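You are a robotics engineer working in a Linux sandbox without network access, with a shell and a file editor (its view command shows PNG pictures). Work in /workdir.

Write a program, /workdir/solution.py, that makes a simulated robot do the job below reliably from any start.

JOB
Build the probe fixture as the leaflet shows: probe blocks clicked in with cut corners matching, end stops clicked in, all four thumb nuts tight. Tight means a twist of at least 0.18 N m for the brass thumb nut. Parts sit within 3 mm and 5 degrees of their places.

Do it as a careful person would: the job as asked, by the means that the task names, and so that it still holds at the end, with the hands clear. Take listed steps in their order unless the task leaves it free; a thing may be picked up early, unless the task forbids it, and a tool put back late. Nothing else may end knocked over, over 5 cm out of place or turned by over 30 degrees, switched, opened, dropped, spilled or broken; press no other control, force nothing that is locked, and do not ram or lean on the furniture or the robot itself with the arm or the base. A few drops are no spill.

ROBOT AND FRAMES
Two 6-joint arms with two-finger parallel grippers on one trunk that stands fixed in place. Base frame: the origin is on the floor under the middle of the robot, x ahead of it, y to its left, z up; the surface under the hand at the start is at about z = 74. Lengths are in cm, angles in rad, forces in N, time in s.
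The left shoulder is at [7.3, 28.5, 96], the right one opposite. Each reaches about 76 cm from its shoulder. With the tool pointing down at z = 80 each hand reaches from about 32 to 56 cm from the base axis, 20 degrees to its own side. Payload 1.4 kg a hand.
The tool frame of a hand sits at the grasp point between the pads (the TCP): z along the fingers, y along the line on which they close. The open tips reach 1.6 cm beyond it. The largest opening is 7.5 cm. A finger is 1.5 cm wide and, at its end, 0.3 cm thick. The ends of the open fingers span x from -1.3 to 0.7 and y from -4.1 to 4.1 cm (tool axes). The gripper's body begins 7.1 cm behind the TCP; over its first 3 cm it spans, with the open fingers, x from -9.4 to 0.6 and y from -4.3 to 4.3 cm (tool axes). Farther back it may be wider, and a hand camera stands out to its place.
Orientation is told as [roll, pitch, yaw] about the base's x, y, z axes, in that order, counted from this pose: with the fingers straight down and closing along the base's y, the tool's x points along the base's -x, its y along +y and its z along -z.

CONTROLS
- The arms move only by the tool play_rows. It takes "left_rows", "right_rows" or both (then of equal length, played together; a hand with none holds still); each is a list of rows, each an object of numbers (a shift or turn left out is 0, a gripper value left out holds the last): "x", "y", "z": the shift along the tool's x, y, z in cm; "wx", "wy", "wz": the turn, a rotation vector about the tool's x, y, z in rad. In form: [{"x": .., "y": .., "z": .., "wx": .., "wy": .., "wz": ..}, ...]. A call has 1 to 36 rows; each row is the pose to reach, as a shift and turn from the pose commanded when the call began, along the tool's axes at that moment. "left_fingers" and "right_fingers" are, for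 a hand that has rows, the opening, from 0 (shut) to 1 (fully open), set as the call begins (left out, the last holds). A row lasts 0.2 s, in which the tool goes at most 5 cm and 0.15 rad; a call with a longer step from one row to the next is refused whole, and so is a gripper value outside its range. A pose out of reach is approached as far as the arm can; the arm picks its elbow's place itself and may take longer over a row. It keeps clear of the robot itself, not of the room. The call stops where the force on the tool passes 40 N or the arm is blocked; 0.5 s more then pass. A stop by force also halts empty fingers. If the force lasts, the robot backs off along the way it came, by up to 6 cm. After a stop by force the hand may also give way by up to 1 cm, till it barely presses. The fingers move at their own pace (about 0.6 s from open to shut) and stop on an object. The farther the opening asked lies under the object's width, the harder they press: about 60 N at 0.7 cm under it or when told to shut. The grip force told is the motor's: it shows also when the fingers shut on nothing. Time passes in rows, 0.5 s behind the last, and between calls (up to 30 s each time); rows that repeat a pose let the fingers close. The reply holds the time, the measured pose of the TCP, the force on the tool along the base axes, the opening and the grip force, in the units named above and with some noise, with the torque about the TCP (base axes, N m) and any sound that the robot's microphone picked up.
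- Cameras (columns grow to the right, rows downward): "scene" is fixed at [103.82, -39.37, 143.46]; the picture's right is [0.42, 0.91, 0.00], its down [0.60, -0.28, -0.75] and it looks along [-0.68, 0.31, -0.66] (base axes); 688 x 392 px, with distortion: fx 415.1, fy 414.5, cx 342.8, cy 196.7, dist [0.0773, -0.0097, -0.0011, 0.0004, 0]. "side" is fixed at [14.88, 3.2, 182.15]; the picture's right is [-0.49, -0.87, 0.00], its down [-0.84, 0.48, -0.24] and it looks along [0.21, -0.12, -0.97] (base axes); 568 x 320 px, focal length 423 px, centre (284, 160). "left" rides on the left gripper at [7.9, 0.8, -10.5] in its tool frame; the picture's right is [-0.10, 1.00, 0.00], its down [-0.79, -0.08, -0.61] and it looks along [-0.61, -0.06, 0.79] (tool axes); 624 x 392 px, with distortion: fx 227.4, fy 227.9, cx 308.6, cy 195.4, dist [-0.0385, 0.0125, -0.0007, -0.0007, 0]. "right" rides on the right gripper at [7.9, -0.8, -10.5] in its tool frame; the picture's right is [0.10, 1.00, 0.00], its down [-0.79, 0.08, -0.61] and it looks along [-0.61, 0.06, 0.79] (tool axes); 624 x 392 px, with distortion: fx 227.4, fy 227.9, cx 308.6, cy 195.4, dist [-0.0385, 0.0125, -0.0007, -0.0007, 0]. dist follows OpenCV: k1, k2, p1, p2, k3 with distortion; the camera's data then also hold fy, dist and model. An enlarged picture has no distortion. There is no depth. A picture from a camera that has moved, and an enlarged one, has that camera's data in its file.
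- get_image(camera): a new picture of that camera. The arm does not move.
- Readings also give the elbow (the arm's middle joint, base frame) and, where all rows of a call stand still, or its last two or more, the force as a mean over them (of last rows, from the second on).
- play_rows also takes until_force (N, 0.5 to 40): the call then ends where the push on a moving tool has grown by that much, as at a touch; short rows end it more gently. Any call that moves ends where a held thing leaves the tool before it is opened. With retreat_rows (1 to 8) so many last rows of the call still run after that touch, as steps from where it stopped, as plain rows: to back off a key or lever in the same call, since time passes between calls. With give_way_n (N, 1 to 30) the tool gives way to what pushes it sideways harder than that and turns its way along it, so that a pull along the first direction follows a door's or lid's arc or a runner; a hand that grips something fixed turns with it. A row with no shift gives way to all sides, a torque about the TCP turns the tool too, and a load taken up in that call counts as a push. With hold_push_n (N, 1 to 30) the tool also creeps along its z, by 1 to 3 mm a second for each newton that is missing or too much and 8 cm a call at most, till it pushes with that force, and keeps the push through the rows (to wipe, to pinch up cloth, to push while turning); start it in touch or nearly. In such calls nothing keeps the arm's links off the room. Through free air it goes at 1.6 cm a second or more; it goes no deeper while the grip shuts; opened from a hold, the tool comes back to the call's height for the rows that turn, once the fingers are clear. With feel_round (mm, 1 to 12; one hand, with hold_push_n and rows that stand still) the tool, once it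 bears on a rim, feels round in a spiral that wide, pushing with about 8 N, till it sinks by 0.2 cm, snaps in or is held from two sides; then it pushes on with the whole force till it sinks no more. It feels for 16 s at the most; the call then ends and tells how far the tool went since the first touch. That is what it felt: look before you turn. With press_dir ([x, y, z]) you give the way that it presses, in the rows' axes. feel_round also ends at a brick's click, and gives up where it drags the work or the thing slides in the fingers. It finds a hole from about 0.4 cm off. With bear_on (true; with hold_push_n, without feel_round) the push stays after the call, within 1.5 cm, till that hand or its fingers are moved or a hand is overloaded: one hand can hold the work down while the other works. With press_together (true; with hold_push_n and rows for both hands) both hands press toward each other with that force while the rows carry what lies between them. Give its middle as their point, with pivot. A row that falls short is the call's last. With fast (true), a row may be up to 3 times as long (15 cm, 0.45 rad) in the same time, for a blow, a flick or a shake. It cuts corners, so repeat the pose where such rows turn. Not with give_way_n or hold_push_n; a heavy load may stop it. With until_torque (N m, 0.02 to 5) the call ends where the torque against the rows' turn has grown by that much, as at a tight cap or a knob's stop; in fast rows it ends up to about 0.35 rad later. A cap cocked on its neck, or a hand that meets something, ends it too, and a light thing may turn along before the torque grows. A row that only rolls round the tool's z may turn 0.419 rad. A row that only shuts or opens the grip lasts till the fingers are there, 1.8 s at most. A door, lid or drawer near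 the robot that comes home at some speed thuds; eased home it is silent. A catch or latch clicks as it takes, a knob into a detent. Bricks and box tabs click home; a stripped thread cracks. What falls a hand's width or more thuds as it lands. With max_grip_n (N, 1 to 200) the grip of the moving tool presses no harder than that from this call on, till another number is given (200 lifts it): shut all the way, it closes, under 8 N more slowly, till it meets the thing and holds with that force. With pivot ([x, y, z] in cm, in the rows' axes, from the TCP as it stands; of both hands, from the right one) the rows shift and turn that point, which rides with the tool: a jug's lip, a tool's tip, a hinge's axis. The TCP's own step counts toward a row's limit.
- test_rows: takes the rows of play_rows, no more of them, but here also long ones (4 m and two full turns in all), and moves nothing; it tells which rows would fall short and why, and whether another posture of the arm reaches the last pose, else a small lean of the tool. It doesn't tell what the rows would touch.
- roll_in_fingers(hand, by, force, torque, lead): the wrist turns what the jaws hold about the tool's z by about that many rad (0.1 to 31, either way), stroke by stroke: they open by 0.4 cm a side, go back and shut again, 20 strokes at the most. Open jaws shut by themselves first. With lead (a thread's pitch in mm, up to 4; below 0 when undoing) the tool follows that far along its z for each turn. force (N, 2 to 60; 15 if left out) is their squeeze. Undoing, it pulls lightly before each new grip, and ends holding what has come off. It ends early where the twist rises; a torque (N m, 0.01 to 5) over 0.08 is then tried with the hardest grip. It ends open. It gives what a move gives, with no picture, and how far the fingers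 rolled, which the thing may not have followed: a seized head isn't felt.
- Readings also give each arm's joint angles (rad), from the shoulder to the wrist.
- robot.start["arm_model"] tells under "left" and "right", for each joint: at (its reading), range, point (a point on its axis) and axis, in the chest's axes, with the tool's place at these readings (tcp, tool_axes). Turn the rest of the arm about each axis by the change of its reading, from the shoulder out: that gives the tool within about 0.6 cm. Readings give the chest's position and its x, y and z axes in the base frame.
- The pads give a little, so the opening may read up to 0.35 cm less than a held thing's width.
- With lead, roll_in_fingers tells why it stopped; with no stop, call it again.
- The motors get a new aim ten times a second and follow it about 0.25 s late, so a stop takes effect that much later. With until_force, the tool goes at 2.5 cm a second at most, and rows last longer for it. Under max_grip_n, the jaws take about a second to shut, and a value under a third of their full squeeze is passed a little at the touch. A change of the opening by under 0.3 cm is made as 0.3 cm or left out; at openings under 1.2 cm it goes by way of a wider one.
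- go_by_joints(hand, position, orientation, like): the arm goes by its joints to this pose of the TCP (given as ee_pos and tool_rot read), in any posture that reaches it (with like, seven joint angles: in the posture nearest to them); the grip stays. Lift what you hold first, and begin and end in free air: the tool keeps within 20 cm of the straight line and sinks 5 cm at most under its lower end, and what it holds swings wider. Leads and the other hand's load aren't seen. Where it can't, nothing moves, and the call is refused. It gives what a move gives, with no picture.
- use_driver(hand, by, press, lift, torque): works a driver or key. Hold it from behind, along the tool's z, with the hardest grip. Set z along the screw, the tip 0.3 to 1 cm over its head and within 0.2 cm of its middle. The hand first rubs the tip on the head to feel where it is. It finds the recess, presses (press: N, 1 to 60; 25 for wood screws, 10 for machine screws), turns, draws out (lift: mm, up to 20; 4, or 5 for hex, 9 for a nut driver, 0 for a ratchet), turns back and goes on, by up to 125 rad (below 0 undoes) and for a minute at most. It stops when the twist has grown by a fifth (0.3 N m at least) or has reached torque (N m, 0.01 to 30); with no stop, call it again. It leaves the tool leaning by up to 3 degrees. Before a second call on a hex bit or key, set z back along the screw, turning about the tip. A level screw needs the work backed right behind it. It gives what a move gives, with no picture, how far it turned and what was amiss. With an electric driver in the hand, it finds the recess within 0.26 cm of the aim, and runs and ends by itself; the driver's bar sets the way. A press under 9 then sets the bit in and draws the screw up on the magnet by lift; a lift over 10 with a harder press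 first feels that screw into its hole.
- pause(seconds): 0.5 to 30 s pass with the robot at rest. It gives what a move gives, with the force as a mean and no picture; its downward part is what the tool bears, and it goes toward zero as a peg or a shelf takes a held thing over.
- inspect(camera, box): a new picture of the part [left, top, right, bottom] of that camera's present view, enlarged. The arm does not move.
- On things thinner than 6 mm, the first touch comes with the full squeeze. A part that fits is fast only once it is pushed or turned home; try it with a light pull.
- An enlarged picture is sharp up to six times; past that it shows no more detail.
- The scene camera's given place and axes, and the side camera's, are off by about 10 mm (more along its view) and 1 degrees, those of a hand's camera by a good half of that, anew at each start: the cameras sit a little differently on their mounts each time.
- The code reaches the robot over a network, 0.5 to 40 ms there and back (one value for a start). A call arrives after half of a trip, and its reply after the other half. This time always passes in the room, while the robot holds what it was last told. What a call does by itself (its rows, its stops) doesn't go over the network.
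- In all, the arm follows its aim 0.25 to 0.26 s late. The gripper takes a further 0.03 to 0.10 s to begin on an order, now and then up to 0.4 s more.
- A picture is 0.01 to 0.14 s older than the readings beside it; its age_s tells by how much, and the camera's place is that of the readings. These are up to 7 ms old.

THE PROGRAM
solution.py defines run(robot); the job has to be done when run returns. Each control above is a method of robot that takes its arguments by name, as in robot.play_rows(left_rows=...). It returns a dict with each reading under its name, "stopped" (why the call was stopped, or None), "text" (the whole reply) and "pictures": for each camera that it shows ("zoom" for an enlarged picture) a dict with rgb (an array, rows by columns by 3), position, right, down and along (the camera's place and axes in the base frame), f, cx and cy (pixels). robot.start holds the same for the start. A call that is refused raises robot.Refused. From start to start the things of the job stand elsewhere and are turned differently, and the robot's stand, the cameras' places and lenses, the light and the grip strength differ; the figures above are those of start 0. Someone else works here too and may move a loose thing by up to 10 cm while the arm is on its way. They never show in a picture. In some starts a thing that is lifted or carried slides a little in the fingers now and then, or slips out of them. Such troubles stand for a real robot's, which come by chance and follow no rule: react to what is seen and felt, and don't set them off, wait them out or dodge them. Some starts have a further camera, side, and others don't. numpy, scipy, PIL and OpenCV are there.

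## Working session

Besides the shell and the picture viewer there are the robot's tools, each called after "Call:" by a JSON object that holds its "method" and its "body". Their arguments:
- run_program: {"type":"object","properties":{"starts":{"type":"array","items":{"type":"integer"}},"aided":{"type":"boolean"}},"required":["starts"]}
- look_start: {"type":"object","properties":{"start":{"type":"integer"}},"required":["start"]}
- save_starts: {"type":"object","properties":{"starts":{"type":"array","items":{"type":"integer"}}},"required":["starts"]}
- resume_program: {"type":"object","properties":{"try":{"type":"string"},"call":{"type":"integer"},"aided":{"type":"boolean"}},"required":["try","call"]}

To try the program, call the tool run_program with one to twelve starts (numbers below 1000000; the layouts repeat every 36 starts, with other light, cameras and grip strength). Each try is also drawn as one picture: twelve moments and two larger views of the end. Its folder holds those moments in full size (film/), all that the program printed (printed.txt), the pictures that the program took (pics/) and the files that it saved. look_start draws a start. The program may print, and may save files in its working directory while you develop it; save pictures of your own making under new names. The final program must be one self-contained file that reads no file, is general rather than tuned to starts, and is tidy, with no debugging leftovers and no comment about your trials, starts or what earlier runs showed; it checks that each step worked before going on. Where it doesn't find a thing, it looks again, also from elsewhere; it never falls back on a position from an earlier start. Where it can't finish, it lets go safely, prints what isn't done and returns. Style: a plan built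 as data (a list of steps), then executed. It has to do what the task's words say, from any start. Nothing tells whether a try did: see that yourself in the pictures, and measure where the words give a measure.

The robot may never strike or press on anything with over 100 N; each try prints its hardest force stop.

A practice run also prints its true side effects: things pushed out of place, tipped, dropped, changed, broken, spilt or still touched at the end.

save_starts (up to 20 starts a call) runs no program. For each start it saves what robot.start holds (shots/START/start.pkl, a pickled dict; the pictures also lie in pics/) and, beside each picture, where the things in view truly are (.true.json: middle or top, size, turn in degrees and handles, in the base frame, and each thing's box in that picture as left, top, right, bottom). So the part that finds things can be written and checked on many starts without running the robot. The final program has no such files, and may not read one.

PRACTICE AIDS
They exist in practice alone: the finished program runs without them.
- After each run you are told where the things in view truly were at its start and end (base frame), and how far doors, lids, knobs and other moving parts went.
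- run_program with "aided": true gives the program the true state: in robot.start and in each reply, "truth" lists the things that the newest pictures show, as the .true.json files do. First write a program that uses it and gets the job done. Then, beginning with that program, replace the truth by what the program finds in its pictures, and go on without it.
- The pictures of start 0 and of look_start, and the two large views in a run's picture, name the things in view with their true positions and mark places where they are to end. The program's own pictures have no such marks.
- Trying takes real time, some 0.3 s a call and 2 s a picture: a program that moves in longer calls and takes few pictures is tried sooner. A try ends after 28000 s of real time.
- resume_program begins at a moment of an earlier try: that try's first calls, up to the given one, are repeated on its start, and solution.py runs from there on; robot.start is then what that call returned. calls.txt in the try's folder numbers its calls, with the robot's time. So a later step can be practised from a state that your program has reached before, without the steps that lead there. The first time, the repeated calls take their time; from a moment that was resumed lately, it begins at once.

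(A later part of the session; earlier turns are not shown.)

```bash
cd /workdir && cat src/g_parts.py
```

```text
# ---------------------------------------------------------------- the loose parts and how they lie

@dataclass(eq=False)
class Kind:
    """A kind of part.  Its frame has the origin under its middle and z up, as it is to be fitted."""
    name: str
    solids: list
    colours: list           # for each solid: its channel, or None if it doesn't show as a surface
    rounding: float         # radius of the main solid's edges
    lookalikes: list        # turns about the main solid's middle that leave it looking the same
    symmetries: list        # turns about the main solid's middle that give the same part
    closings: tuple         # the tool's yaws, in the part's frame, at which the fingers can take it
    main: int = 1
    bore: float = 0.0       # radius of a hole along z
    count: int = 4
    grip: float = 200.0     # the hardest squeeze for it, N
    weight: float = 0.0     # N, where it matters to the arm

    @property
    def colour(self):
        return self.colours[self.main]

    @property
    def middle(self):
        return (self.solids[self.main].min(0) + self.solids[self.main].max(0)) / 2

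    @property
    def corners(self):
        return np.concatenate(self.solids)

    def points(self):
        """Its corners and some points of its faces."""
        return np.concatenate([self.corners] + [Hull.of(solid).points[::12] for solid in self.solids])

    @property
    def round(self):
        return len(self.symmetries) > 2

    def copies(self, T):
        """All poses in which the part is just as it is at T."""
        return T @ np.array([about(self.middle, R) for R in self.symmetries])

    def attitudes(self):
        """Orientations, spread over all there are, in which the coloured solids look different."""
        shown = np.concatenate([s for s, c in zip(self.solids, self.colours) if c == self.colour]) - self.middle
        ways = sorted((w for w in itertools.product((0, 1, -1), repeat=3) if any(w)), key=lambda w: np.abs(w).sum())
        probes = unit(np.array(ways) + [0.3, 0.1, 0.2])
        turns, shapes = [], np.zeros((1, len(probes)))
        for way, yaw in itertools.product(ways, np.arange(24) * 15 * DEG):
            R = rot_z(yaw) @ turn_between(np.add(way, [1e-6, 0, 0]), UP)
            shape = (shown @ R.T @ probes.T).max(0)
            if np.abs(shapes - shape).max(1).min() > 0.12:
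                turns.append(R)
                shapes = np.r_[shapes, shape[None]]
        return np.array(turns)


HALF_TURNS = [np.eye(3), rot_z(math.pi), rot_x(math.pi), rot_y(math.pi)]
ALL_ROUND = list(rot_z(np.arange(24) * 15 * DEG))
BLOCKS = [Kind(colour + " probe block", BLOCK, ["black", colour, None], 0.08, HALF_TURNS, HALF_TURNS[:1],
               (0, 90, 180, 270), count=1) for colour in ("green", "blue", "yellow", "red")]
SPRINGS = Kind("spring", SPRING, ["wire"], 0.0, [np.eye(3)], ALL_ROUND + [rot_y(math.pi) @ R for R in ALL_ROUND], (0,), 0,
               grip=12)
NUTS = Kind("thumb nut", NUT, ["brass", "brass"], 0.12, [np.eye(3), rot_x(math.pi)], ALL_ROUND, (0,), bore=0.42, grip=35)
STOPS = Kind("end stop", STOP, ["orange", "orange"], 0.08, [rot_x(k * math.pi / 2) for k in range(4)], HALF_TURNS[:2], (0, 90))
PLATES = Kind("floating plate", PLATE, [], 0.0, [], HALF_TURNS[:2], (90,), count=1, weight=1.5)
WARM = [BLOCKS[2], NUTS, STOPS]     # kinds whose colours may be taken for one another
LOOKS = [BLOCKS[:1], BLOCKS[1:2], BLOCKS[3:], WARM, [SPRINGS]]
GROUNDS = ("tray", "base", PLATES.name)
LETTERING = box(1.6, 17, BOARD_TOP, BOARD_TOP, (-7.0, 0))
DECOYS = {"base": {"orange": BASE, "brass": BASE, "yellow": BASE[1:5],
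                   "wire": BASE[1:] + [LETTERING] + [ring(0.7, BOARD_TOP, at) for at in DOTS]},
          "tray": {"wire": TRAY[1:]}, PLATES.name: {"wire": PLATE}}


@dataclass(eq=False)
class Part(Thing):
    kind: Kind = None
    keyed: bool = False     # whether a block's cut corners have been seen
    sure: bool = False      # whether its pose is known well enough to take it
    failures: int = 0

    @property
    def middle(self):
        return apply(self.T, self.kind.middle)


def shrunk(solid, by):
    """A box or cylinder with its faces moved inward."""
    middle, half = (solid.min(0) + solid.max(0)) / 2, np.ptp(solid, axis=0) / 2
    return middle + (solid - middle) * (half - by) / half


def covered(pic, T, points, things):
    """Which of the points (in the frame T) the things hide from the picture's camera."""
    hidden = np.zeros(len(points), bool)
    sight = np.linspace(T[:3, 3], pic.T[:3, 3], 16)
    for thing in things:
        eye, local, line = (apply(inv(thing.T), p) for p in (pic.T[:3, 3], apply(T, points), sight))
        for solid in thing.solids:
            if norm(np.maximum(np.maximum(solid.min(0) - line, line - solid.max(0)), 0)).min() < 3.2:
                hidden |= Hull.of(solid).hides(eye, local)
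    return hidden


def decoys(pic, kind, things, grow=0.0):
    """Mask of the known things that might be taken for a part of this kind."""
    mask = np.zeros_like(pic.hidden)
    for thing in sorted(things, key=lambda thing: (thing.name != "base", thing.name != PLATES.name)):
        if thing.name == PLATES.name:
            mask &= 1 - pic.paint(thing.placed()[:1])
        solids = DECOYS[thing.name].get(kind.colour, []) if thing.name in DECOYS else thing.solids * thing.solid
        pic.paint([apply(thing.T, solid) for solid in solids], grow, mask)
    return mask


def part_contours(kind, things=()):
    """A function that gives the visible edges of a part of this kind, in the frame of its middle."""
    solids = [solid - kind.middle for solid in kind.solids]
    shown = [(solid, colour) for solid, colour in zip(solids, kind.colours) if colour]

    def contours(pic, T):
        eye, found = apply(inv(T), pic.T[:3, 3]), []
        for solid, colour in shown:
            rounding = kind.rounding if solid is solids[kind.main] else 0.0
            rim = outline(pic, T, shrunk(solid, rounding), colour.replace("black", "dark"), 4.0, rounding=rounding,
                          glossy=colour != "wire")
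            edges = [rim]
            sharp = Hull.of(solid).edges[(Hull.of(solid).sides @ np.r_[eye, 1] > 0.2 * norm(eye)).all(1)]
            if len(sharp) and colour == kind.colour != "wire":
                edges.append(chain(pic, T, sharp[:, 0], sharp[:, 1], None, 6.0, max_reach=3))
            for edge in edges:
                drop = covered(pic, T, edge.points, things)
                for other, other_colour in shown:
                    if other is not solid:
                        beyond = 6 * unit(edge.points - eye) * (other_colour == colour and edge is rim)
                        drop |= Hull.of(other).hides(eye, edge.points + beyond)
                found.append(edge.only(~drop))
        for z in (-kind.middle[2], kind.corners[:, 2].max() - kind.middle[2]):
            if kind.bore and (eye[2] - z) * np.sign(z) > 0.3 * norm(eye):
                found.append(outline(pic, T, ring(kind.bore, z - 0.05 * np.sign(z)), "dark", 3.0, max_reach=8))
        return found

    return contours


def agreement(kind, pics, T, things=(), colours=None):
    """For each picture: the area (cm^2) that shows the colours that the part at T would, and the area in view."""
    sums = np.zeros((len(pics), 2))
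    for k, pic in enumerate(pics):
        eye = apply(inv(T), pic.T[:3, 3])
        for solid, colour in zip(kind.solids, kind.colours):
            if colour and colour in (colours or [colour]):
                hull = Hull.of(solid)
                area = hull.normals @ unit(eye - kind.middle)
                points, area = hull.points[area > 0], area[area > 0]
                uv = pic.project(apply(T, points))
                seen = pic.inside(uv, 0) & (sample(pic.hidden, uv) == 0) & ~covered(pic, T, points, things)
                for other, other_colour in zip(kind.solids, kind.colours):
                    if other is not solid and other_colour:
                        seen &= ~Hull.of(other).hides(eye, points)
                sums[k] += (area * seen) @ sample(pic.channel(colour), uv), area @ seen
    return sums


def meeting_point(pics, rays, guess):
    """The point nearest to the cameras' rays (with the guess as a weak prior), and how far they miss it."""
    across = [np.eye(3) - np.outer(ray, ray) for ray in unit(rays)]
    A = sum(across) + np.diag([1e-4, 1e-4, 0.02])
    point = guess + np.linalg.solve(A, sum(P @ (pic.T[:3, 3] - guess) for P, pic in zip(across, pics)))
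    return point, max(norm(P @ (pic.T[:3, 3] - point)) for P, pic in zip(across, pics))


def rough_poses(kind, pics, guess, things):
    """Poses (of the middle) for a part near the guess, those first whose outlines cover its colour best."""
    shown = [s - kind.middle for s, c in zip(kind.solids, kind.colours) if c == kind.colour]
    results, maps = [], []
    for pic in pics:
        value = (pic.channel(kind.colour) - 0.5) * (pic.hidden == 0)
        value = np.where(decoys(pic, kind, things) > 0, np.minimum(value, 0), value).astype(np.float32)
        n = len(value) // 3
        small = Picture({"rgb": np.zeros((44, 44, 3), np.uint8), "f": pic.f / 3, "cx": 22, "cy": 22}, pic.T)
        maps.append((cv2.resize(value[:3 * n, :3 * n], (n, n), interpolation=cv2.INTER_AREA), small))
    for R in kind.attitudes:
        placed, rays, score = [guess + solid @ R.T for solid in shown], [], 0.0
        for pic, (value, small) in zip(pics, maps):
            match = cv2.matchTemplate(value, small.paint(placed).astype(np.float32), cv2.TM_CCORR)
            match = match * (3 / CLOSEUP_SCALE) ** 2
            away = (np.arange(len(match)) - (len(match) - 1) / 2) * 3 / CLOSEUP_SCALE
            _, best, _, (u, v) = cv2.minMaxLoc(match - 0.05 * (away ** 2 + away[:, None] ** 2))
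            rays.append(pic.rays(pic.centre + away[[u, v]] * CLOSEUP_SCALE))
            score += best
        point, miss = meeting_point(pics, np.array(rays), guess)
        results.append((score - 2 * max(miss - 0.2, 0), pose(R, point)))
    return [T for _, T in sorted(results, key=lambda result: -result[0])]


def resting_side(T):
    """The axis of the frame T (with its sign) that points most nearly up, and the angle that it leans by."""
    k = np.argmax(np.abs(T[2, :3]))
    return np.eye(3)[k] * np.sign(T[2, k]), math.acos(min(abs(T[2, k]), 1))


def levelled(T, up):
    """The pose T, tipped about its origin till its direction `up` is upright."""
    return pose(turn_between(T[:3, :3] @ up, UP) @ T[:3, :3], T[:3, 3])


def prior_of(T, across, upward, tilt, yaw):
    """Information, in the axes of T, for these deviations in the room's level and upright directions."""
    R = np.kron(np.eye(2), T[:3, :3])
    return R.T @ np.diag(1 / np.square([across, across, upward, tilt, tilt, yaw])) @ R


def resting_gap(kind, T, things):
    """How far the part at T floats over (above 0) or sinks into (below 0) the table and the things."""
    points = apply(T, kind.points)
    slabs = [Thing("", thing.solids[:1], thing.T) for thing in things if thing.name in GROUNDS]
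    return min([points[:, 2].min()] + [slab.distance(points).min() for slab in slabs])


def find_pose(kind, pics, guess, things):
    """The pose of a part near the guess, from close-ups; also how well it matches, and its area score."""
    to_middle, play = shift(*kind.middle), 0.12 * CLOSEUP_SCALE if len(pics) > 1 else 1e-3
    contours = part_contours(kind, [thing for thing in things if thing.name in GROUNDS])

    def judged(T, level, reaches):
        prior = prior_of(T, 0.6, 0.6, 0.002 if level else 0.1, 0.1)
        fit = fit_pose(pics, contours, T, prior, reaches, play=play)
        area, seen = agreement(kind, fit.pics, fit.T @ inv(to_middle), things).sum(0)
        misfit = max(abs(resting_gap(kind, fit.T @ inv(to_middle), things)) - 0.3, 0)
        return area - 0.4 * seen + 6 * fit.matched - 3 * misfit + (0.7 if level else 0), level, fit

    starts, sides = [], []
    for T in rough_poses(kind, pics, guess, things):
        side, lean = resting_side(T)
        side = tuple(side) if lean < 0.01 else "leaning"
        if sides.count(side) < (3 if side == "leaning" else 1 + (len(sides) < 4)):
            sides.append(side)
            starts.append((T, side != "leaning"))
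    results = sorted((judged(T, level, (10, 6, 3)) for T, level in starts), key=lambda result: -result[0])
    results += [judged(fit.T, False, (8, 5, 3)) for _, level, fit in results[:2]]
    results.sort(key=lambda result: -result[0])
    finalists = [next(r for r in results if r[1] == level) for level in (True, False)]
    score, level, fit = max((judged(fit.T @ pose(R), level, (4, 2.5)) for _, level, fit in finalists
                             for R in kind.lookalikes), key=lambda result: result[0])
    T = fit.T @ inv(to_middle)
    area, seen = agreement(kind, fit.pics, T, things, [kind.colour]).sum(0)
    return T, fit, score, area / max(seen, 1e-3)


def identify(kinds, pics, guess, things):
    """The part of one of these kinds that close-ups show near the guess, if they show one."""
    kind, (T, fit, score, fill) = max(((kind, find_pose(kind, pics, guess, things)) for kind in kinds), key=lambda r: r[1][2])
    gap, level = resting_gap(kind, T, things), resting_side(T)[1] < 0.01
    log("identify", kind.name, len(pics), apply(T, kind.middle), "up", T[2, :3], "yaw", round(yaw_of(T) / DEG), f"m {fit.matched:.2f} fill {fill:.2f} score {score:.1f} gap {gap:.2f}")
    pics_out(fit.pics, kind.name, [apply(T, s) for s in kind.solids])
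    if fill < 0.45 or fit.matched < 0.3 or gap < -0.8 or fit.count < 15:
        return None
    T = shift(z=-gap if level and abs(gap) < 0.4 else 0.0) @ T
    return Part(kind.name, kind.solids, T, kind=kind, sure=len(pics) > 1 and level and fit.matched > 0.65 and abs(gap) < 0.4)


def key_evidence(part, pic, things):
    """How much better a close-up fits a block as it is taken to lie than turned end for end."""
    kind, scores = part.kind, []
    for T in (part.T, part.T @ pose(rot_z(math.pi))):
        T, fit, _ = track(kind, pic, T, things, prior_of(T, 0.4, 0.15, 0.03, 0.05), 0.8)
        area, seen = agreement(kind, [pic], T, things, ["black"])[0]
        scores.append(area - 0.5 * seen + 6 * fit.matched)
        pics_out([pic], f"key {scores[-1]:.2f}", [apply(T, kind.solids[0])])
    return scores[0] - scores[1]


def track(kind, pic, T, things, prior, reach):
    """Refits a part's pose in one close-up, within `reach` of T.  Also tells how much of it shows its colour."""
    to_middle = shift(*kind.middle)
    value = ((pic.channel(kind.colour) - 0.5) * (pic.hidden == 0)).astype(np.float32)
    mask = pic.paint([apply(T, s) for s, colour in zip(kind.solids, kind.colours) if colour == kind.colour])
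    n = int(reach * CLOSEUP_SCALE)
    match = cv2.matchTemplate(np.pad(value, n), mask.astype(np.float32), cv2.TM_CCORR) / CLOSEUP_SCALE ** 2
    away = np.arange(-n, n + 1) / CLOSEUP_SCALE
    u, v = cv2.minMaxLoc(match - 0.3 * (away ** 2 + away[:, None] ** 2))[3]
    start = shift(*pic.T[:3, :2] @ away[[u, v]]) @ T @ to_middle
    fit = fit_pose([pic], part_contours(kind, things), start, prior, (7, 5, 3, 2.5, 2.5), centre=T @ to_middle)
    T = fit.T @ inv(to_middle)
    area, seen = agreement(kind, [pic], T, things, [kind.colour])[0]
    return T, fit, area / max(seen, 0.3)
```

```bash
cd /workdir && cat src/h_cell.py src/i_grasps.py
```

```text
# ---------------------------------------------------------------- the cell: both arms and all that is known

CLUTTER = 3.3   # the height of loose parts
TABLE = np.stack(np.meshgrid(np.arange(-23, 28, 2.0), np.arange(-63, 54, 2.0), [1.0]), -1).reshape(-1, 3)
FINE_TABLE = np.stack(np.meshgrid(np.arange(-24, 29, 0.4), np.arange(-64, 54, 0.4), [0.0]), -1)[:, :, 0]
TILE = np.array([0.6, 0.37])    # half the size of a survey picture, in focal lengths


def bump(points, middle, spread):
    return np.exp(-0.5 * (norm(points[..., :2] - np.asarray(middle)[:2]) / spread) ** 2)


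class Cell:
    def __init__(self, robot):
        self.rng = np.random.default_rng(0)
        pics = [Picture(straightened(data), camera_pose(data)) for data in robot.start["pictures"].values()]
        board = spot(pics, "board", TABLE_HEIGHT + BOARD_TOP, BOARD_PATTERN, (48, 4), (18, 18), SMALL_TURNS[3:-3])
        from_base = inv(shift(z=TABLE_HEIGHT) @ board)
        self.arms = [Arm(robot, name, from_base) for name in ("left", "right")]
        self.out = list(self.arms)
        self.base = Thing("base", BASE, np.eye(4), marks=BASE_MARKS, fixed=True)
        self.leaflet = Thing("leaflet", [box(8, 50, 0, 31, (4, 0))], pose(rot_y(LEAFLET_LEAN), (11.5, 0, 0)), False)
        self.clutter = Thing("clutter", [box(60, 130, 0, CLUTTER)], np.eye(4), False)
        self.things = [self.base, self.leaflet, Thing("robot", [box(26, 84, 84, 93)], from_base, False),
                       Thing("surroundings", [box(20, 140, 0, 16, (40, 0)), box(90, 10, 0, 80, (0, -72))], np.eye(4), False)]
        self.forget_views()
        self.hints, self.mishaps = [], []

    def forget_views(self):
        self.wides, self.views, self.seen = [], [], np.zeros(len(TABLE))

    def parts(self, kind):
        return [thing for thing in self.things if isinstance(thing, Part) and thing.kind is kind]

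    def missing(self, kinds):
        return [kind for kind in kinds if len(self.parts(kind)) < kind.count]

    def others(self, part):
        return [thing for thing in self.things if thing is not part]

    def named(self, name):
        return next((thing for thing in self.things if thing.name == name), None)

    # ---- moving about

    def bring_out(self, arm):
        for other in [other for other in self.out if other is not arm]:
            self.park(other)
        self.out = [arm]

    def go(self, arm, T, opening=None):
        """Takes an arm over the loose parts to a pose, with the other arm out of its way."""
        self.bring_out(arm)
        arm.correction = np.eye(4)
        way = route(arm, self.others(arm.held) + [self.clutter], T, round(max(arm.width, opening or 0), 1), arm.load)
        if arm.follow(way, 1.0 if arm.held is None else 0.75, opening=opening):
            raise Trouble(f"the {arm.name} arm was stopped on its way")

    def park(self, arm):
        T = arm.model.mount @ pose(tool_turn(-arm.side * 0.45), (27, -arm.side * 12, 100 - arm.root[2, 3]))
        arm.correction = np.eye(4)
        arm.follow(route(arm, self.things + [self.clutter], T, round(arm.width, 1)))
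        self.out.remove(arm)

    def free_spots(self, part):
        """A few places on the table, at several distances from the arms, where a part can be rested."""
        points = TABLE * [1, 1, 0.3]
        room = np.min([thing.distance(points) - (0 if thing.name in GROUNDS or isinstance(thing, Part) else 9)
                       for thing in self.others(part)] + [points[:, 0] + 24], 0) - norm(part.kind.corners[:, :2]).max()
        away = np.array([norm((points - arm.model.mount[:3, 3])[:, :2]) for arm in self.arms])
        costs = np.array([np.abs(away[1] - 33), np.abs(away[1] - 44), np.abs(away[0] - 38), np.abs(away.max(0) - 38)])
        costs = costs + 0.05 * norm(points - part.middle) + 2 * np.maximum(6 - room, 0) + np.where(room > 3, 0, np.inf)
        return np.unique(points[costs.argmin(1)[np.isfinite(costs.min(1))]] * [1, 1, 0], axis=0)

    # ---- knowing where the arm and the parts are

    def calibrate(self, arm):
        """Lets an arm learn its camera's place from its fingers, and its joints' errors from the board."""
        self.bring_out(arm)
        self.wides += calibrate(arm, self.things + [self.clutter], self.rng, 8)[:4]
        for turn in (0.0, 0.5, -0.5, 1.0):
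            self.go(arm, arm.model.mount @ pose(tool_turn(turn), (36, -arm.side * 8, 86 - arm.root[2, 3])))
            for opening in (MAX_OPENING, 2.4):
                arm.grip(opening, 2)
                sight_fingers(arm)
            arm.grip(MAX_OPENING)
            if len(arm.model.fingers) >= 2:
                return
        raise Trouble(f"the {arm.name} fingers could not be seen")

    def sight(self, arm):
        """Corrects the arm's pose by the fixed things that its camera shows.  Returns the picture."""
        pic = arm.look()
        if arm.held:
            arm.held.T = arm.tool @ arm.hand
        marked = [thing for thing in self.things if thing.fixed and thing.marks]
        arm.sighted = locate(arm, arm.q, pic, marked, self.things) is not None
        pics_out([pic], "sight", [apply(t.T, m[0]) for t in marked for m in t.marks])
        arm.correction = pic.T @ inv(arm.model.tool(arm.q) @ arm.model.eye)
        if arm.held:
            arm.held.T = arm.tool @ arm.hand
        return pic

    def see(self, arm, part, prior, reach):
        """Refits a part's pose, within `reach` of where it is taken to be, in a new picture.  False if it isn't there."""
        before = part.T
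        if part.kind is PLATES:
            pic = arm.look()
            T, fit = refit(part, [pic], self.things, prior, reach / 2)
            found, fill = fit.matched > 0.55 and fit.count > 60, 1
        else:
            pic = arm.look(part.middle + box(4 + reach, 4 + reach, -2, 2)).closeup(part.middle, 7)
            T, fit, fill = track(part.kind, pic, part.T, self.others(part), prior, reach)
            found = fill > 0.5 and fit.matched > 0.3
        log("see", part.name, six(inv(before) @ T) * [10, 10, 10, 57, 57, 57], f"m {fit.matched:.2f} n {fit.count} fill {fill:.2f}")
        pics_out([pic], f"see {fit.matched:.2f} {fill:.2f}", [apply(T, s) for s in part.solids])
        if found:
            part.T = T
        return found

    def look_from(self, point, part, steepness, merit):
        """Takes a camera to a free place, near a point, whose direction has the best merit.  Returns the arm."""
        options, probes = [], point + box(1.6, 1.6, -0.5, -0.5)[:4]
        for arm in self.arms:
            tools, q = viewpoints(arm, self.things + [self.clutter], point, 16, 25, self.rng, 1.5, lean=0.6, steepness=steepness)
            if len(tools):
                eyes = (tools @ arm.model.eye)[:, :3, 3]
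                hidden = np.zeros((len(probes), len(eyes)), bool)
                for thing in (thing for thing in self.others(part) if thing.solid):
                    ends, starts = apply(inv(thing.T), eyes), apply(inv(thing.T), probes)
                    for solid in thing.solids:
                        hidden |= [Hull.of(solid).hides(start, ends) for start in starts]
                worth = merit(unit(eyes - point)) - 3 * hidden.mean(0) - 0.25 * np.abs(q - arm.q).max(-1) - (arm not in self.out)
                options.append((worth.max(), arm, tools[worth.argmax()]))
        if not options:
            raise Trouble("no place to look from")
        _, arm, T = max(options, key=lambda option: option[0])
        self.go(arm, T, MAX_OPENING)
        self.sight(arm)
        return arm

    def close_look(self, kinds, point, part=None):
        """Looks at a point from two sides.  Returns the part that is there, if there is one of these kinds."""
        pics, ways = [], [UP]
        for steepness in ((0.7, 0.95), (0.55, 0.9)):
            arm = self.look_from(point, part, steepness, lambda way: 3 * np.minimum(norm(way - ways[-1]), 0.5 * len(ways)))
            pics.append(arm.look(point + box(7, 7, -2, 2)).closeup(point, 9))
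            ways.append(unit(arm.camera[:3, 3] - point))
        return identify(kinds, pics, point, self.others(part))

    def examine(self, part):
        """Makes sure of how a loose part lies, and of a block's cut corners."""
        if part.kind is PLATES:
            return
        if not part.sure:
            found = self.close_look(next(kinds for kinds in LOOKS if part.kind in kinds), part.middle, part)
            if not found or found.kind is not part.kind:
                self.lose(part, found)
            if part.keyed:
                found.T = min((found.T, found.T @ pose(rot_z(math.pi))), key=lambda T: -T[:3, 0] @ part.T[:3, 0])
            part.T, part.sure = found.T, True
        if part.kind in BLOCKS and not part.keyed:
            self.read_key(part)

    def read_key(self, part):
        """Turns a block's pose so that its x points to the cut corners."""
        tray, evidence, ways = self.named("tray"), 0.0, [UP]
        pocket = apply(inv(tray.T), part.T[:3, 3]) if tray else np.zeros(3)
        if min(norm(pocket - [8.25, y, 0.8]) for y in TRAY_COLUMNS) < 0.6:
            evidence = part.T[:3, 0] @ tray.T[:3, 0]
        upright = part.T[2, 2] > 0.7
        while abs(evidence) < 0.6 and len(ways) < 4:
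            def merit(way):
                local = way @ part.T[:3, :3]
                return 2 * np.abs(local[:, 1]) - 4 * np.abs(local[:, 2] - 0.35 * upright) + np.min([norm(way - w) for w in ways], 0)

            arm = self.look_from(part.middle, part, (0.3, 0.75 if upright else 1), merit)
            ways.append(unit(arm.camera[:3, 3] - part.middle))
            evidence += key_evidence(part, arm.look(part.middle + box(5, 5, -2, 2)).closeup(part.middle, 7), self.others(part))
            log("key", part.name, ways[-1] @ part.T[:3, :3], round(evidence, 2))
        part.T, part.keyed = part.T @ pose(rot_z(math.pi * (evidence < 0))), True
        log("keyed", part.name, round(yaw_of(part.T) / DEG), part.T[2, :3])

    # ---- searching the table

    def in_view(self, cameras, aims):
        """Which places of the table pictures around these aims would show from these camera poses."""
        c, aims = apply(inv(cameras), TABLE), (inv(cameras) @ np.r_[aims, 1])[..., None, :3]
        xy = c[..., :2] / np.maximum(c[..., 2:], 1.0)
        middle = np.maximum(aims[..., :2] / aims[..., 2:], [-9, TILE[1] - 0.84])
        way = cameras[..., None, :3, 3] - TABLE
        shown = (np.abs(xy - middle) < TILE * 0.88).all(-1) & (xy[..., 1] < -0.13) & (unit(way)[..., 2] > 0.62) & (norm(way) < 44)
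        hull, back = Hull.of(self.leaflet.solids[0]), inv(self.leaflet.T)
        for k in np.ndindex(cameras.shape[:-2]) if self.leaflet.solid else ():
            shown[k][shown[k]] = ~hull.hides(apply(back, cameras[k][:3, 3]), apply(back, TABLE[shown[k]]), 1.0)
        return shown

    def scan(self, likely):
        """Takes a wide and a near view of as many likely places of the table, not seen so far, as it can."""
        wanted, options = likely * 0.3 ** self.seen * ((TABLE[:, 0] < 14) | (np.abs(TABLE[:, 1]) > 18)), []
        for aim in TABLE[self.rng.choice(len(TABLE), 8, p=wanted ** 2 / (wanted ** 2).sum())]:
            for arm in (arm for arm in self.arms if aim[1] * arm.side < 12):
                tools, q = viewpoints(arm, self.things + [self.clutter], aim, 27, 36, self.rng, band=(-0.55, -0.4))
                if len(tools):
                    effort = 5 + np.abs(q[:50] - arm.q).max(-1) + 4 * (arm not in self.out)
                    worth = self.in_view(tools[:50] @ arm.model.eye, aim) @ wanted / effort
                    options.append((worth.max(), arm, aim, tools[worth.argmax()]))
        if not options:
            return
        _, arm, aim, T = max(options, key=lambda option: option[0])
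        self.go(arm, T, MAX_OPENING)
        self.wides.append(self.sight(arm))
        self.seen += self.in_view(arm.camera, aim)
        c = apply(inv(arm.camera), aim)
        self.views.append(arm.look(apply(arm.camera, 30 * box(*2 * TILE, 1, 1, c[:2] / c[2])), 0))
        pics_out(self.views[-1:], "scan")

    def find_flat(self, thing, height, pattern, middle, span, yaws):
        """Adds a thing that lies flat on the table, if the wide views show it."""
        thing.T = spot(self.wides, "dark", height, pattern, middle, span, yaws)
        thing.T, fit = refit(thing, self.wides, self.things + [thing], prior_of(thing.T, 1.0, 0.005, 0.0003, 0.1), 0.5)
        if fit.matched > 0.5 and fit.count > 150:
            self.things.append(thing)

    def likeliest(self, kinds):
        """The place where the near views best show these kinds' colours with nothing known to account for it."""
        grid = FINE_TABLE + 1.2 * UP
        for thing in (thing for thing in self.things if thing.name in GROUNDS):
            corner = thing.solids[0].max(0)
            over = (np.abs(apply(inv(thing.T), FINE_TABLE)[..., :2]) < corner[:2]).all(-1)
            grid[over, 2] = np.maximum(grid[over, 2], thing.T[2, 3] + corner[2] + 1.2)
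        total, count = np.zeros((2,) + grid.shape[:2], np.float32)
        for pic in self.views:
            uv, grow = pic.project(grid), 0.35 * pic.f / pic.T[2, 3]
            value = np.max([pic.channel(kind.colour.replace("wire", "distant wire")) * (1 - decoys(pic, kind, self.things, grow))
                            for kind in kinds], 0) * (1 - pic.explained)
            seen = pic.inside(uv, 4) & (sample(pic.hidden, uv) == 0) & (pic.depth(grid) > 4)
            total, count = total + sample(value, uv) * seen, count + seen
        heat = cv2.blur(total, (5, 5)) / (cv2.blur(count, (5, 5)) + 0.3)
        log("heat", kinds[0].name, round(float(heat.max()), 2), grid[np.unravel_index(heat.argmax(), heat.shape)])
        return grid[np.unravel_index(heat.argmax(), heat.shape)] if heat.max() > 0.3 else None

    def gather(self):
        """Adds the things that the views show and that aren't known yet."""
        if not self.named("tray"):
            self.find_flat(Thing("tray", TRAY, marks=TRAY_MARKS, fixed=True), TRAY_TOP, TRAY_PATTERN, (0, -28), (12, 12), SMALL_TURNS)
        if self.missing([PLATES]):
            self.find_flat(Part(PLATES.name, PLATE, marks=PLATE_MARKS, kind=PLATES), PLATE_TOP, PLATE_PATTERN,
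                           (-2, 32), (20, 20), np.arange(0, 180, 5) * DEG)
        for kinds in LOOKS:
            for _ in range(14):
                point = self.likeliest(kinds) if self.missing(kinds) else None
                if point is None:
                    break
                pics = [pic for pic in self.views if pic.inside(pic.project(point), 2 * pic.f / pic.T[2, 3])
                        and not sample(pic.hidden, pic.project(point[None]))[0]]
                pics = [pic.closeup(point, 8) for pic in sorted(pics, key=lambda pic: norm(pic.T[:3, 3] - point))[:2]]
                part = (identify(kinds, pics, point, self.things) if pics else None) or self.close_look(kinds, point)
                if part and all(norm(part.middle - other.middle) > 1.2 for kind in kinds for other in self.parts(kind)):
                    self.things.append(part)
                for pic in self.views:
                    pic.paint([point + box(1.6, 1.6, -0.6, 0.6)] + (part.placed() if part else []), 0.35 * pic.f / pic.T[2, 3], pic.explained)

    def search(self, kinds, scans):
        """Looks over the table, first around the hints, till no part of these kinds is missing."""
        x, y = TABLE[:, 0], TABLE[:, 1]
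        likely = 0.05 + ((y > -54) & (y < 16)) * any(kind is not PLATES for kind in kinds) \
            + 0.7 * ((y > 20) & (y < 44) & (np.abs(x) < 14)) * (PLATES in kinds) + sum(6 * bump(TABLE, hint, 6) for hint in self.hints)
        for _ in range(scans):
            if not self.missing(kinds):
                self.hints = []
                return
            self.scan(likely)
            if self.leaflet.solid:
                self.gather()

    def survey(self):
        """Calibrates both arms, then finds the leaflet's stand, the tray and all the parts."""
        left, right = self.arms
        self.calibrate(left)
        right.model.told_mount = left.model.mount @ inv(left.root) @ right.root
        right.model.learn()
        self.calibrate(right)
        kinds = BLOCKS + [SPRINGS, NUTS, STOPS, PLATES]
        self.search(kinds, 8)
        self.leaflet.solids, self.leaflet.T, self.leaflet.solid = [LEAFLET], find_leaflet(self.wides), True
        log("leaflet", self.leaflet.T[:3, 3], yaw_of(self.leaflet.T) / DEG)
        self.gather()
        self.search(kinds, 14)

    def lose(self, part, found=None):
        """Gives up what is known of a part, so that it is sought again."""
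        self.things = self.others(part) + [found] * (found is not None)
        self.hints.append(part.middle)
        self.forget_views()
        raise Trouble(f"the {part.name} is not where it was")

    def loose(self, kind):
        """The parts of a kind that are still to be fitted, sought if some are missing."""
        self.search([kind], 16)
        parts = [part for part in self.parts(kind) if not part.fixed]
        if not parts:
            raise Trouble(f"no {kind.name} was found")
        return parts


# ---------------------------------------------------------------- planning grasps and regrasps

PITCHES = np.arange(-180, 180, 7.5) * DEG
HOVER = 4.5
WIDE, NARROW = 1.8, 0.7             # how much wider than a part the fingers open


class Holds:
    """The ways to hold a kind of part, by class (closing and pitch) and by the pads' offset."""

    @staticmethod
    @functools.lru_cache(maxsize=None)
    def of(kind):
        return Holds(kind)

    def __init__(self, kind):
        half = np.ptp(kind.solids[kind.main], axis=0) / 2
        yaws, self.pitches = (a.ravel() for a in np.meshgrid(np.array(kind.closings) * DEG, PITCHES, indexing="ij"))
        R = tool_turn(yaws, self.pitches)
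        self.widths = (2 * np.abs(R[:, :, 1]) @ half).round(2)
        offsets = np.array([(x, 0, z) for x in (0, -0.3, 0.3, -0.55, 0.55) for z in (0, -0.3, 0.2, 0.4, 0.6)])
        places = kind.middle + offsets @ np.swapaxes(rot_z(yaws), 1, 2) - (R @ PAD)[:, None]
        self.tools = pose(R[:, None], places)
        grid = np.stack(np.meshgrid(np.linspace(-1, 1, 15) * (not kind.round), 0, np.linspace(-1, 1, 15)), -1).reshape(-1, 3)
        face = (grid @ np.swapaxes(rot_z(yaws), 1, 2) * half)[:, None]
        x, _, z = np.moveaxis(apply(inv(self.tools), face + kind.middle), -1, 0)
        touch = (ramp(z, 1.6, 1.3) * ramp(x, 0.68, 0.35) * ramp(x + 0.5 * (1.6 - z), -0.8, -0.45))[..., None] + 1e-6
        centre = (touch * face).sum(2) / touch.sum(2)
        extent = np.sqrt((touch * (face - centre[:, :, None]) ** 2).sum((2, 3)) / touch.sum((2, 3)))
        self.costs = 2.5 * norm(centre[..., :2]) + 12 * np.maximum(0.42 - extent, 0) + 0.3 * norm(offsets)
        self.costs[(extent < 0.14) | (touch.max((2, 3)) < 0.6)] = np.inf
        if kind is PLATES:
            self.costs[clearance([], shift(z=-PLATE_TOP) @ self.tools, 2.0) < 0.2] = np.inf


def reach_costs(arm, tools, least=0.045):
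    """What it costs to have the tool at these poses and above them; infinite if it is out of reach."""
    slack = np.minimum(*(arm.slack(arm.joints(shift(z=z) @ tools)) for z in (0, HOVER)))
    lean = np.arccos(np.clip(-tools[..., 2, 2], -1, 1))
    return np.where(slack > least, 2.5 * ramp(slack, 0.25, 0.04) ** 2 + 1.5 * lean ** 2, np.inf)


def room_costs(things, tools, width):
    """What it costs that the fingers at these poses have little room to open; and how far they may open."""
    shut, narrow, wide = (clearance(things, tools, width + more, cap=0.5) for more in (0, NARROW, WIDE))
    gaps = np.array([np.minimum(shut, narrow), np.minimum(shut, np.minimum(narrow, wide))])
    costs = np.where(gaps > -0.05, 5 * ramp(gaps, 0.45, -0.05) ** 2, np.inf) + [[0.8], [0]]
    return costs.min(0), width + np.where(costs[1] <= costs[0], WIDE, NARROW)


def hold_costs(arm, kind, poses, things, sweep=0):
    """For each hold, at the best of these poses of the part: its cost, that pose's index, the opening.

    With a sweep, the arm has to reach so many further poses in a row as well.
    """
    holds = Holds.of(kind)
    nominal = poses[:, None] @ holds.tools[:, 0]
    reach = reach_costs(arm, nominal)
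    reach = np.max([np.roll(reach, k, 0) for k in range(sweep + 1)], 0)
    reach[np.abs(nominal[..., 2, 1]) > 0.6] = np.inf
    reach[np.isfinite(reach)] += np.where(clearance([], nominal[np.isfinite(reach)], 2.0) > -0.9, 0, np.inf)
    costs = reach[:, :, None] + np.where(np.isfinite(holds.costs), 0, np.inf)
    openings = np.zeros(costs.shape)
    for width in np.unique(holds.widths):
        i, j, k = np.nonzero(np.isfinite(costs) & (holds.widths == width)[:, None])
        for part in np.array_split(np.arange(len(i)), len(i) // 600 + 1) if len(i) else ():
            index = i[part], j[part], k[part]
            room, openings[index] = room_costs(things, poses[index[0]] @ holds.tools[index[1:]], width)
            costs[index] += room
    best = costs.argmin(0)
    return costs.min(0), best, np.take_along_axis(openings, best[None], 0)[0]


def rested(kind, R, spot):
    """Poses of a part that is turned by R and touches the table, with its middle over the spots."""
    low = (kind.corners @ np.swapaxes(R, -1, -2))[..., 2].min(-1)
    return pose(R, np.asarray(spot) - (R @ kind.middle) * [1, 1, 0] - low[..., None] * UP)


@dataclass
class Move:
    """One pick and put.  `hold` is the tool's pose in the part's frame; without `rest` the part goes to its place."""
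    cost: float
    arm: Arm
    start: np.ndarray
    hold: np.ndarray
    width: float
    opening: float
    rest: np.ndarray = None


def plan_move(arms, part, goals, sweep, things, spots, shun):
    """The first move of the cheapest way to get a part to one of the goal poses, resting it on the table if need be."""
    kind, holds = part.kind, Holds.of(part.kind)
    copies, others = kind.copies(part.T), [thing for thing in things if thing is not part]
    now, which, openings = (np.array(a) for a in zip(*[hold_costs(arm, kind, copies, others) for arm in arms]))
    now = now + holds.costs + np.array([shun(arm, copies[i] @ holds.tools) for arm, i in zip(arms, which)])
    finish = np.array([hold_costs(arm, kind, goals, others, sweep)[0] for arm in arms]) + 1.5 * holds.pitches[:, None] ** 2

    def move(costs):
        index = np.unravel_index(np.argmin(costs), costs.shape)
        return Move(costs[index], arms[index[0]], copies[which[index]], holds.tools[index[1:]], holds.widths[index[1]],
                    openings[index]), index

    direct = move(now + finish)[0]
    if direct.cost < 7 or not len(spots):
        return direct

    # Rests on the table, by side, spot and yaw; `value` is the cost still to come from each.
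    sides = [np.eye(3)] + [rot_y(k * math.pi / 2) for k in (1, -1) if kind is not SPRINGS] \
        + [rot_x(k * math.pi / 2) for k in (1, -1) if not kind.round]
    turns = np.array(ALL_ROUND) @ np.array(sides)[:, None]
    rests = rested(kind, turns[:, None], np.array(spots)[:, None]).reshape(len(sides), -1, 4, 4)
    lows = np.array([clearance([], T @ holds.tools, 2.0, cap=0.5) for T in rests[:, 0]])
    level = np.abs((rests[:, :1] @ holds.tools[:, 0])[..., 2, 1:2]) < 0.1
    table = np.where((lows > 0.05) & level, 5 * ramp(lows, 0.45, -0.05) ** 2, np.inf)
    reach = np.full((len(arms), len(sides), rests.shape[1], len(holds.tools)), np.inf)
    for side, classes in enumerate(np.isfinite(table).any(-1)):
        for a, arm in enumerate(arms):
            reach[a, side][:, classes] = reach_costs(arm, rests[side][:, None] @ holds.tools[classes, 0])
    taking = reach.copy()
    if kind.round:
        taking[:, 0] = reach[:, 0].reshape(len(arms), len(spots), 24, -1).min(2).repeat(24, 1)
    most_tip = 1 if kind is SPRINGS else 3
    onward = finish
    for _ in range(3):
        value = (taking + (table + holds.costs + onward[:, None]).min(-1)[:, :, None]).min((0, 3)) + 3
        putting = (reach + value[:, :, None]).min(2)[..., None] + table
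        tipped = np.array([np.roll(putting.reshape(*putting.shape[:2], -1, len(PITCHES), putting.shape[-1]), -tip, 3)
                           .reshape(putting.shape) + 0.45 * tip ** 2 for tip in range(-most_tip, most_tip + 1)])
        onward = np.minimum(finish, tipped.min((0, 2)))
    detour, (a, c, k) = move(now + tipped.min((0, 2)))
    if direct.cost <= detour.cost:
        return direct
    tip, side = np.unravel_index(np.argmin(tipped[:, a, :, c, k]), (len(tipped), len(sides)))
    c = c - c % len(PITCHES) + (c + tip - most_tip) % len(PITCHES)
    node = np.argmin(reach[a, side, :, c] + value[side])
    R = rests[side, node, :3, :3] @ holds.tools[c, k, :3, :3] @ detour.hold[:3, :3].T
    return replace(detour, rest=rested(kind, R, spots[node // 24]))
```

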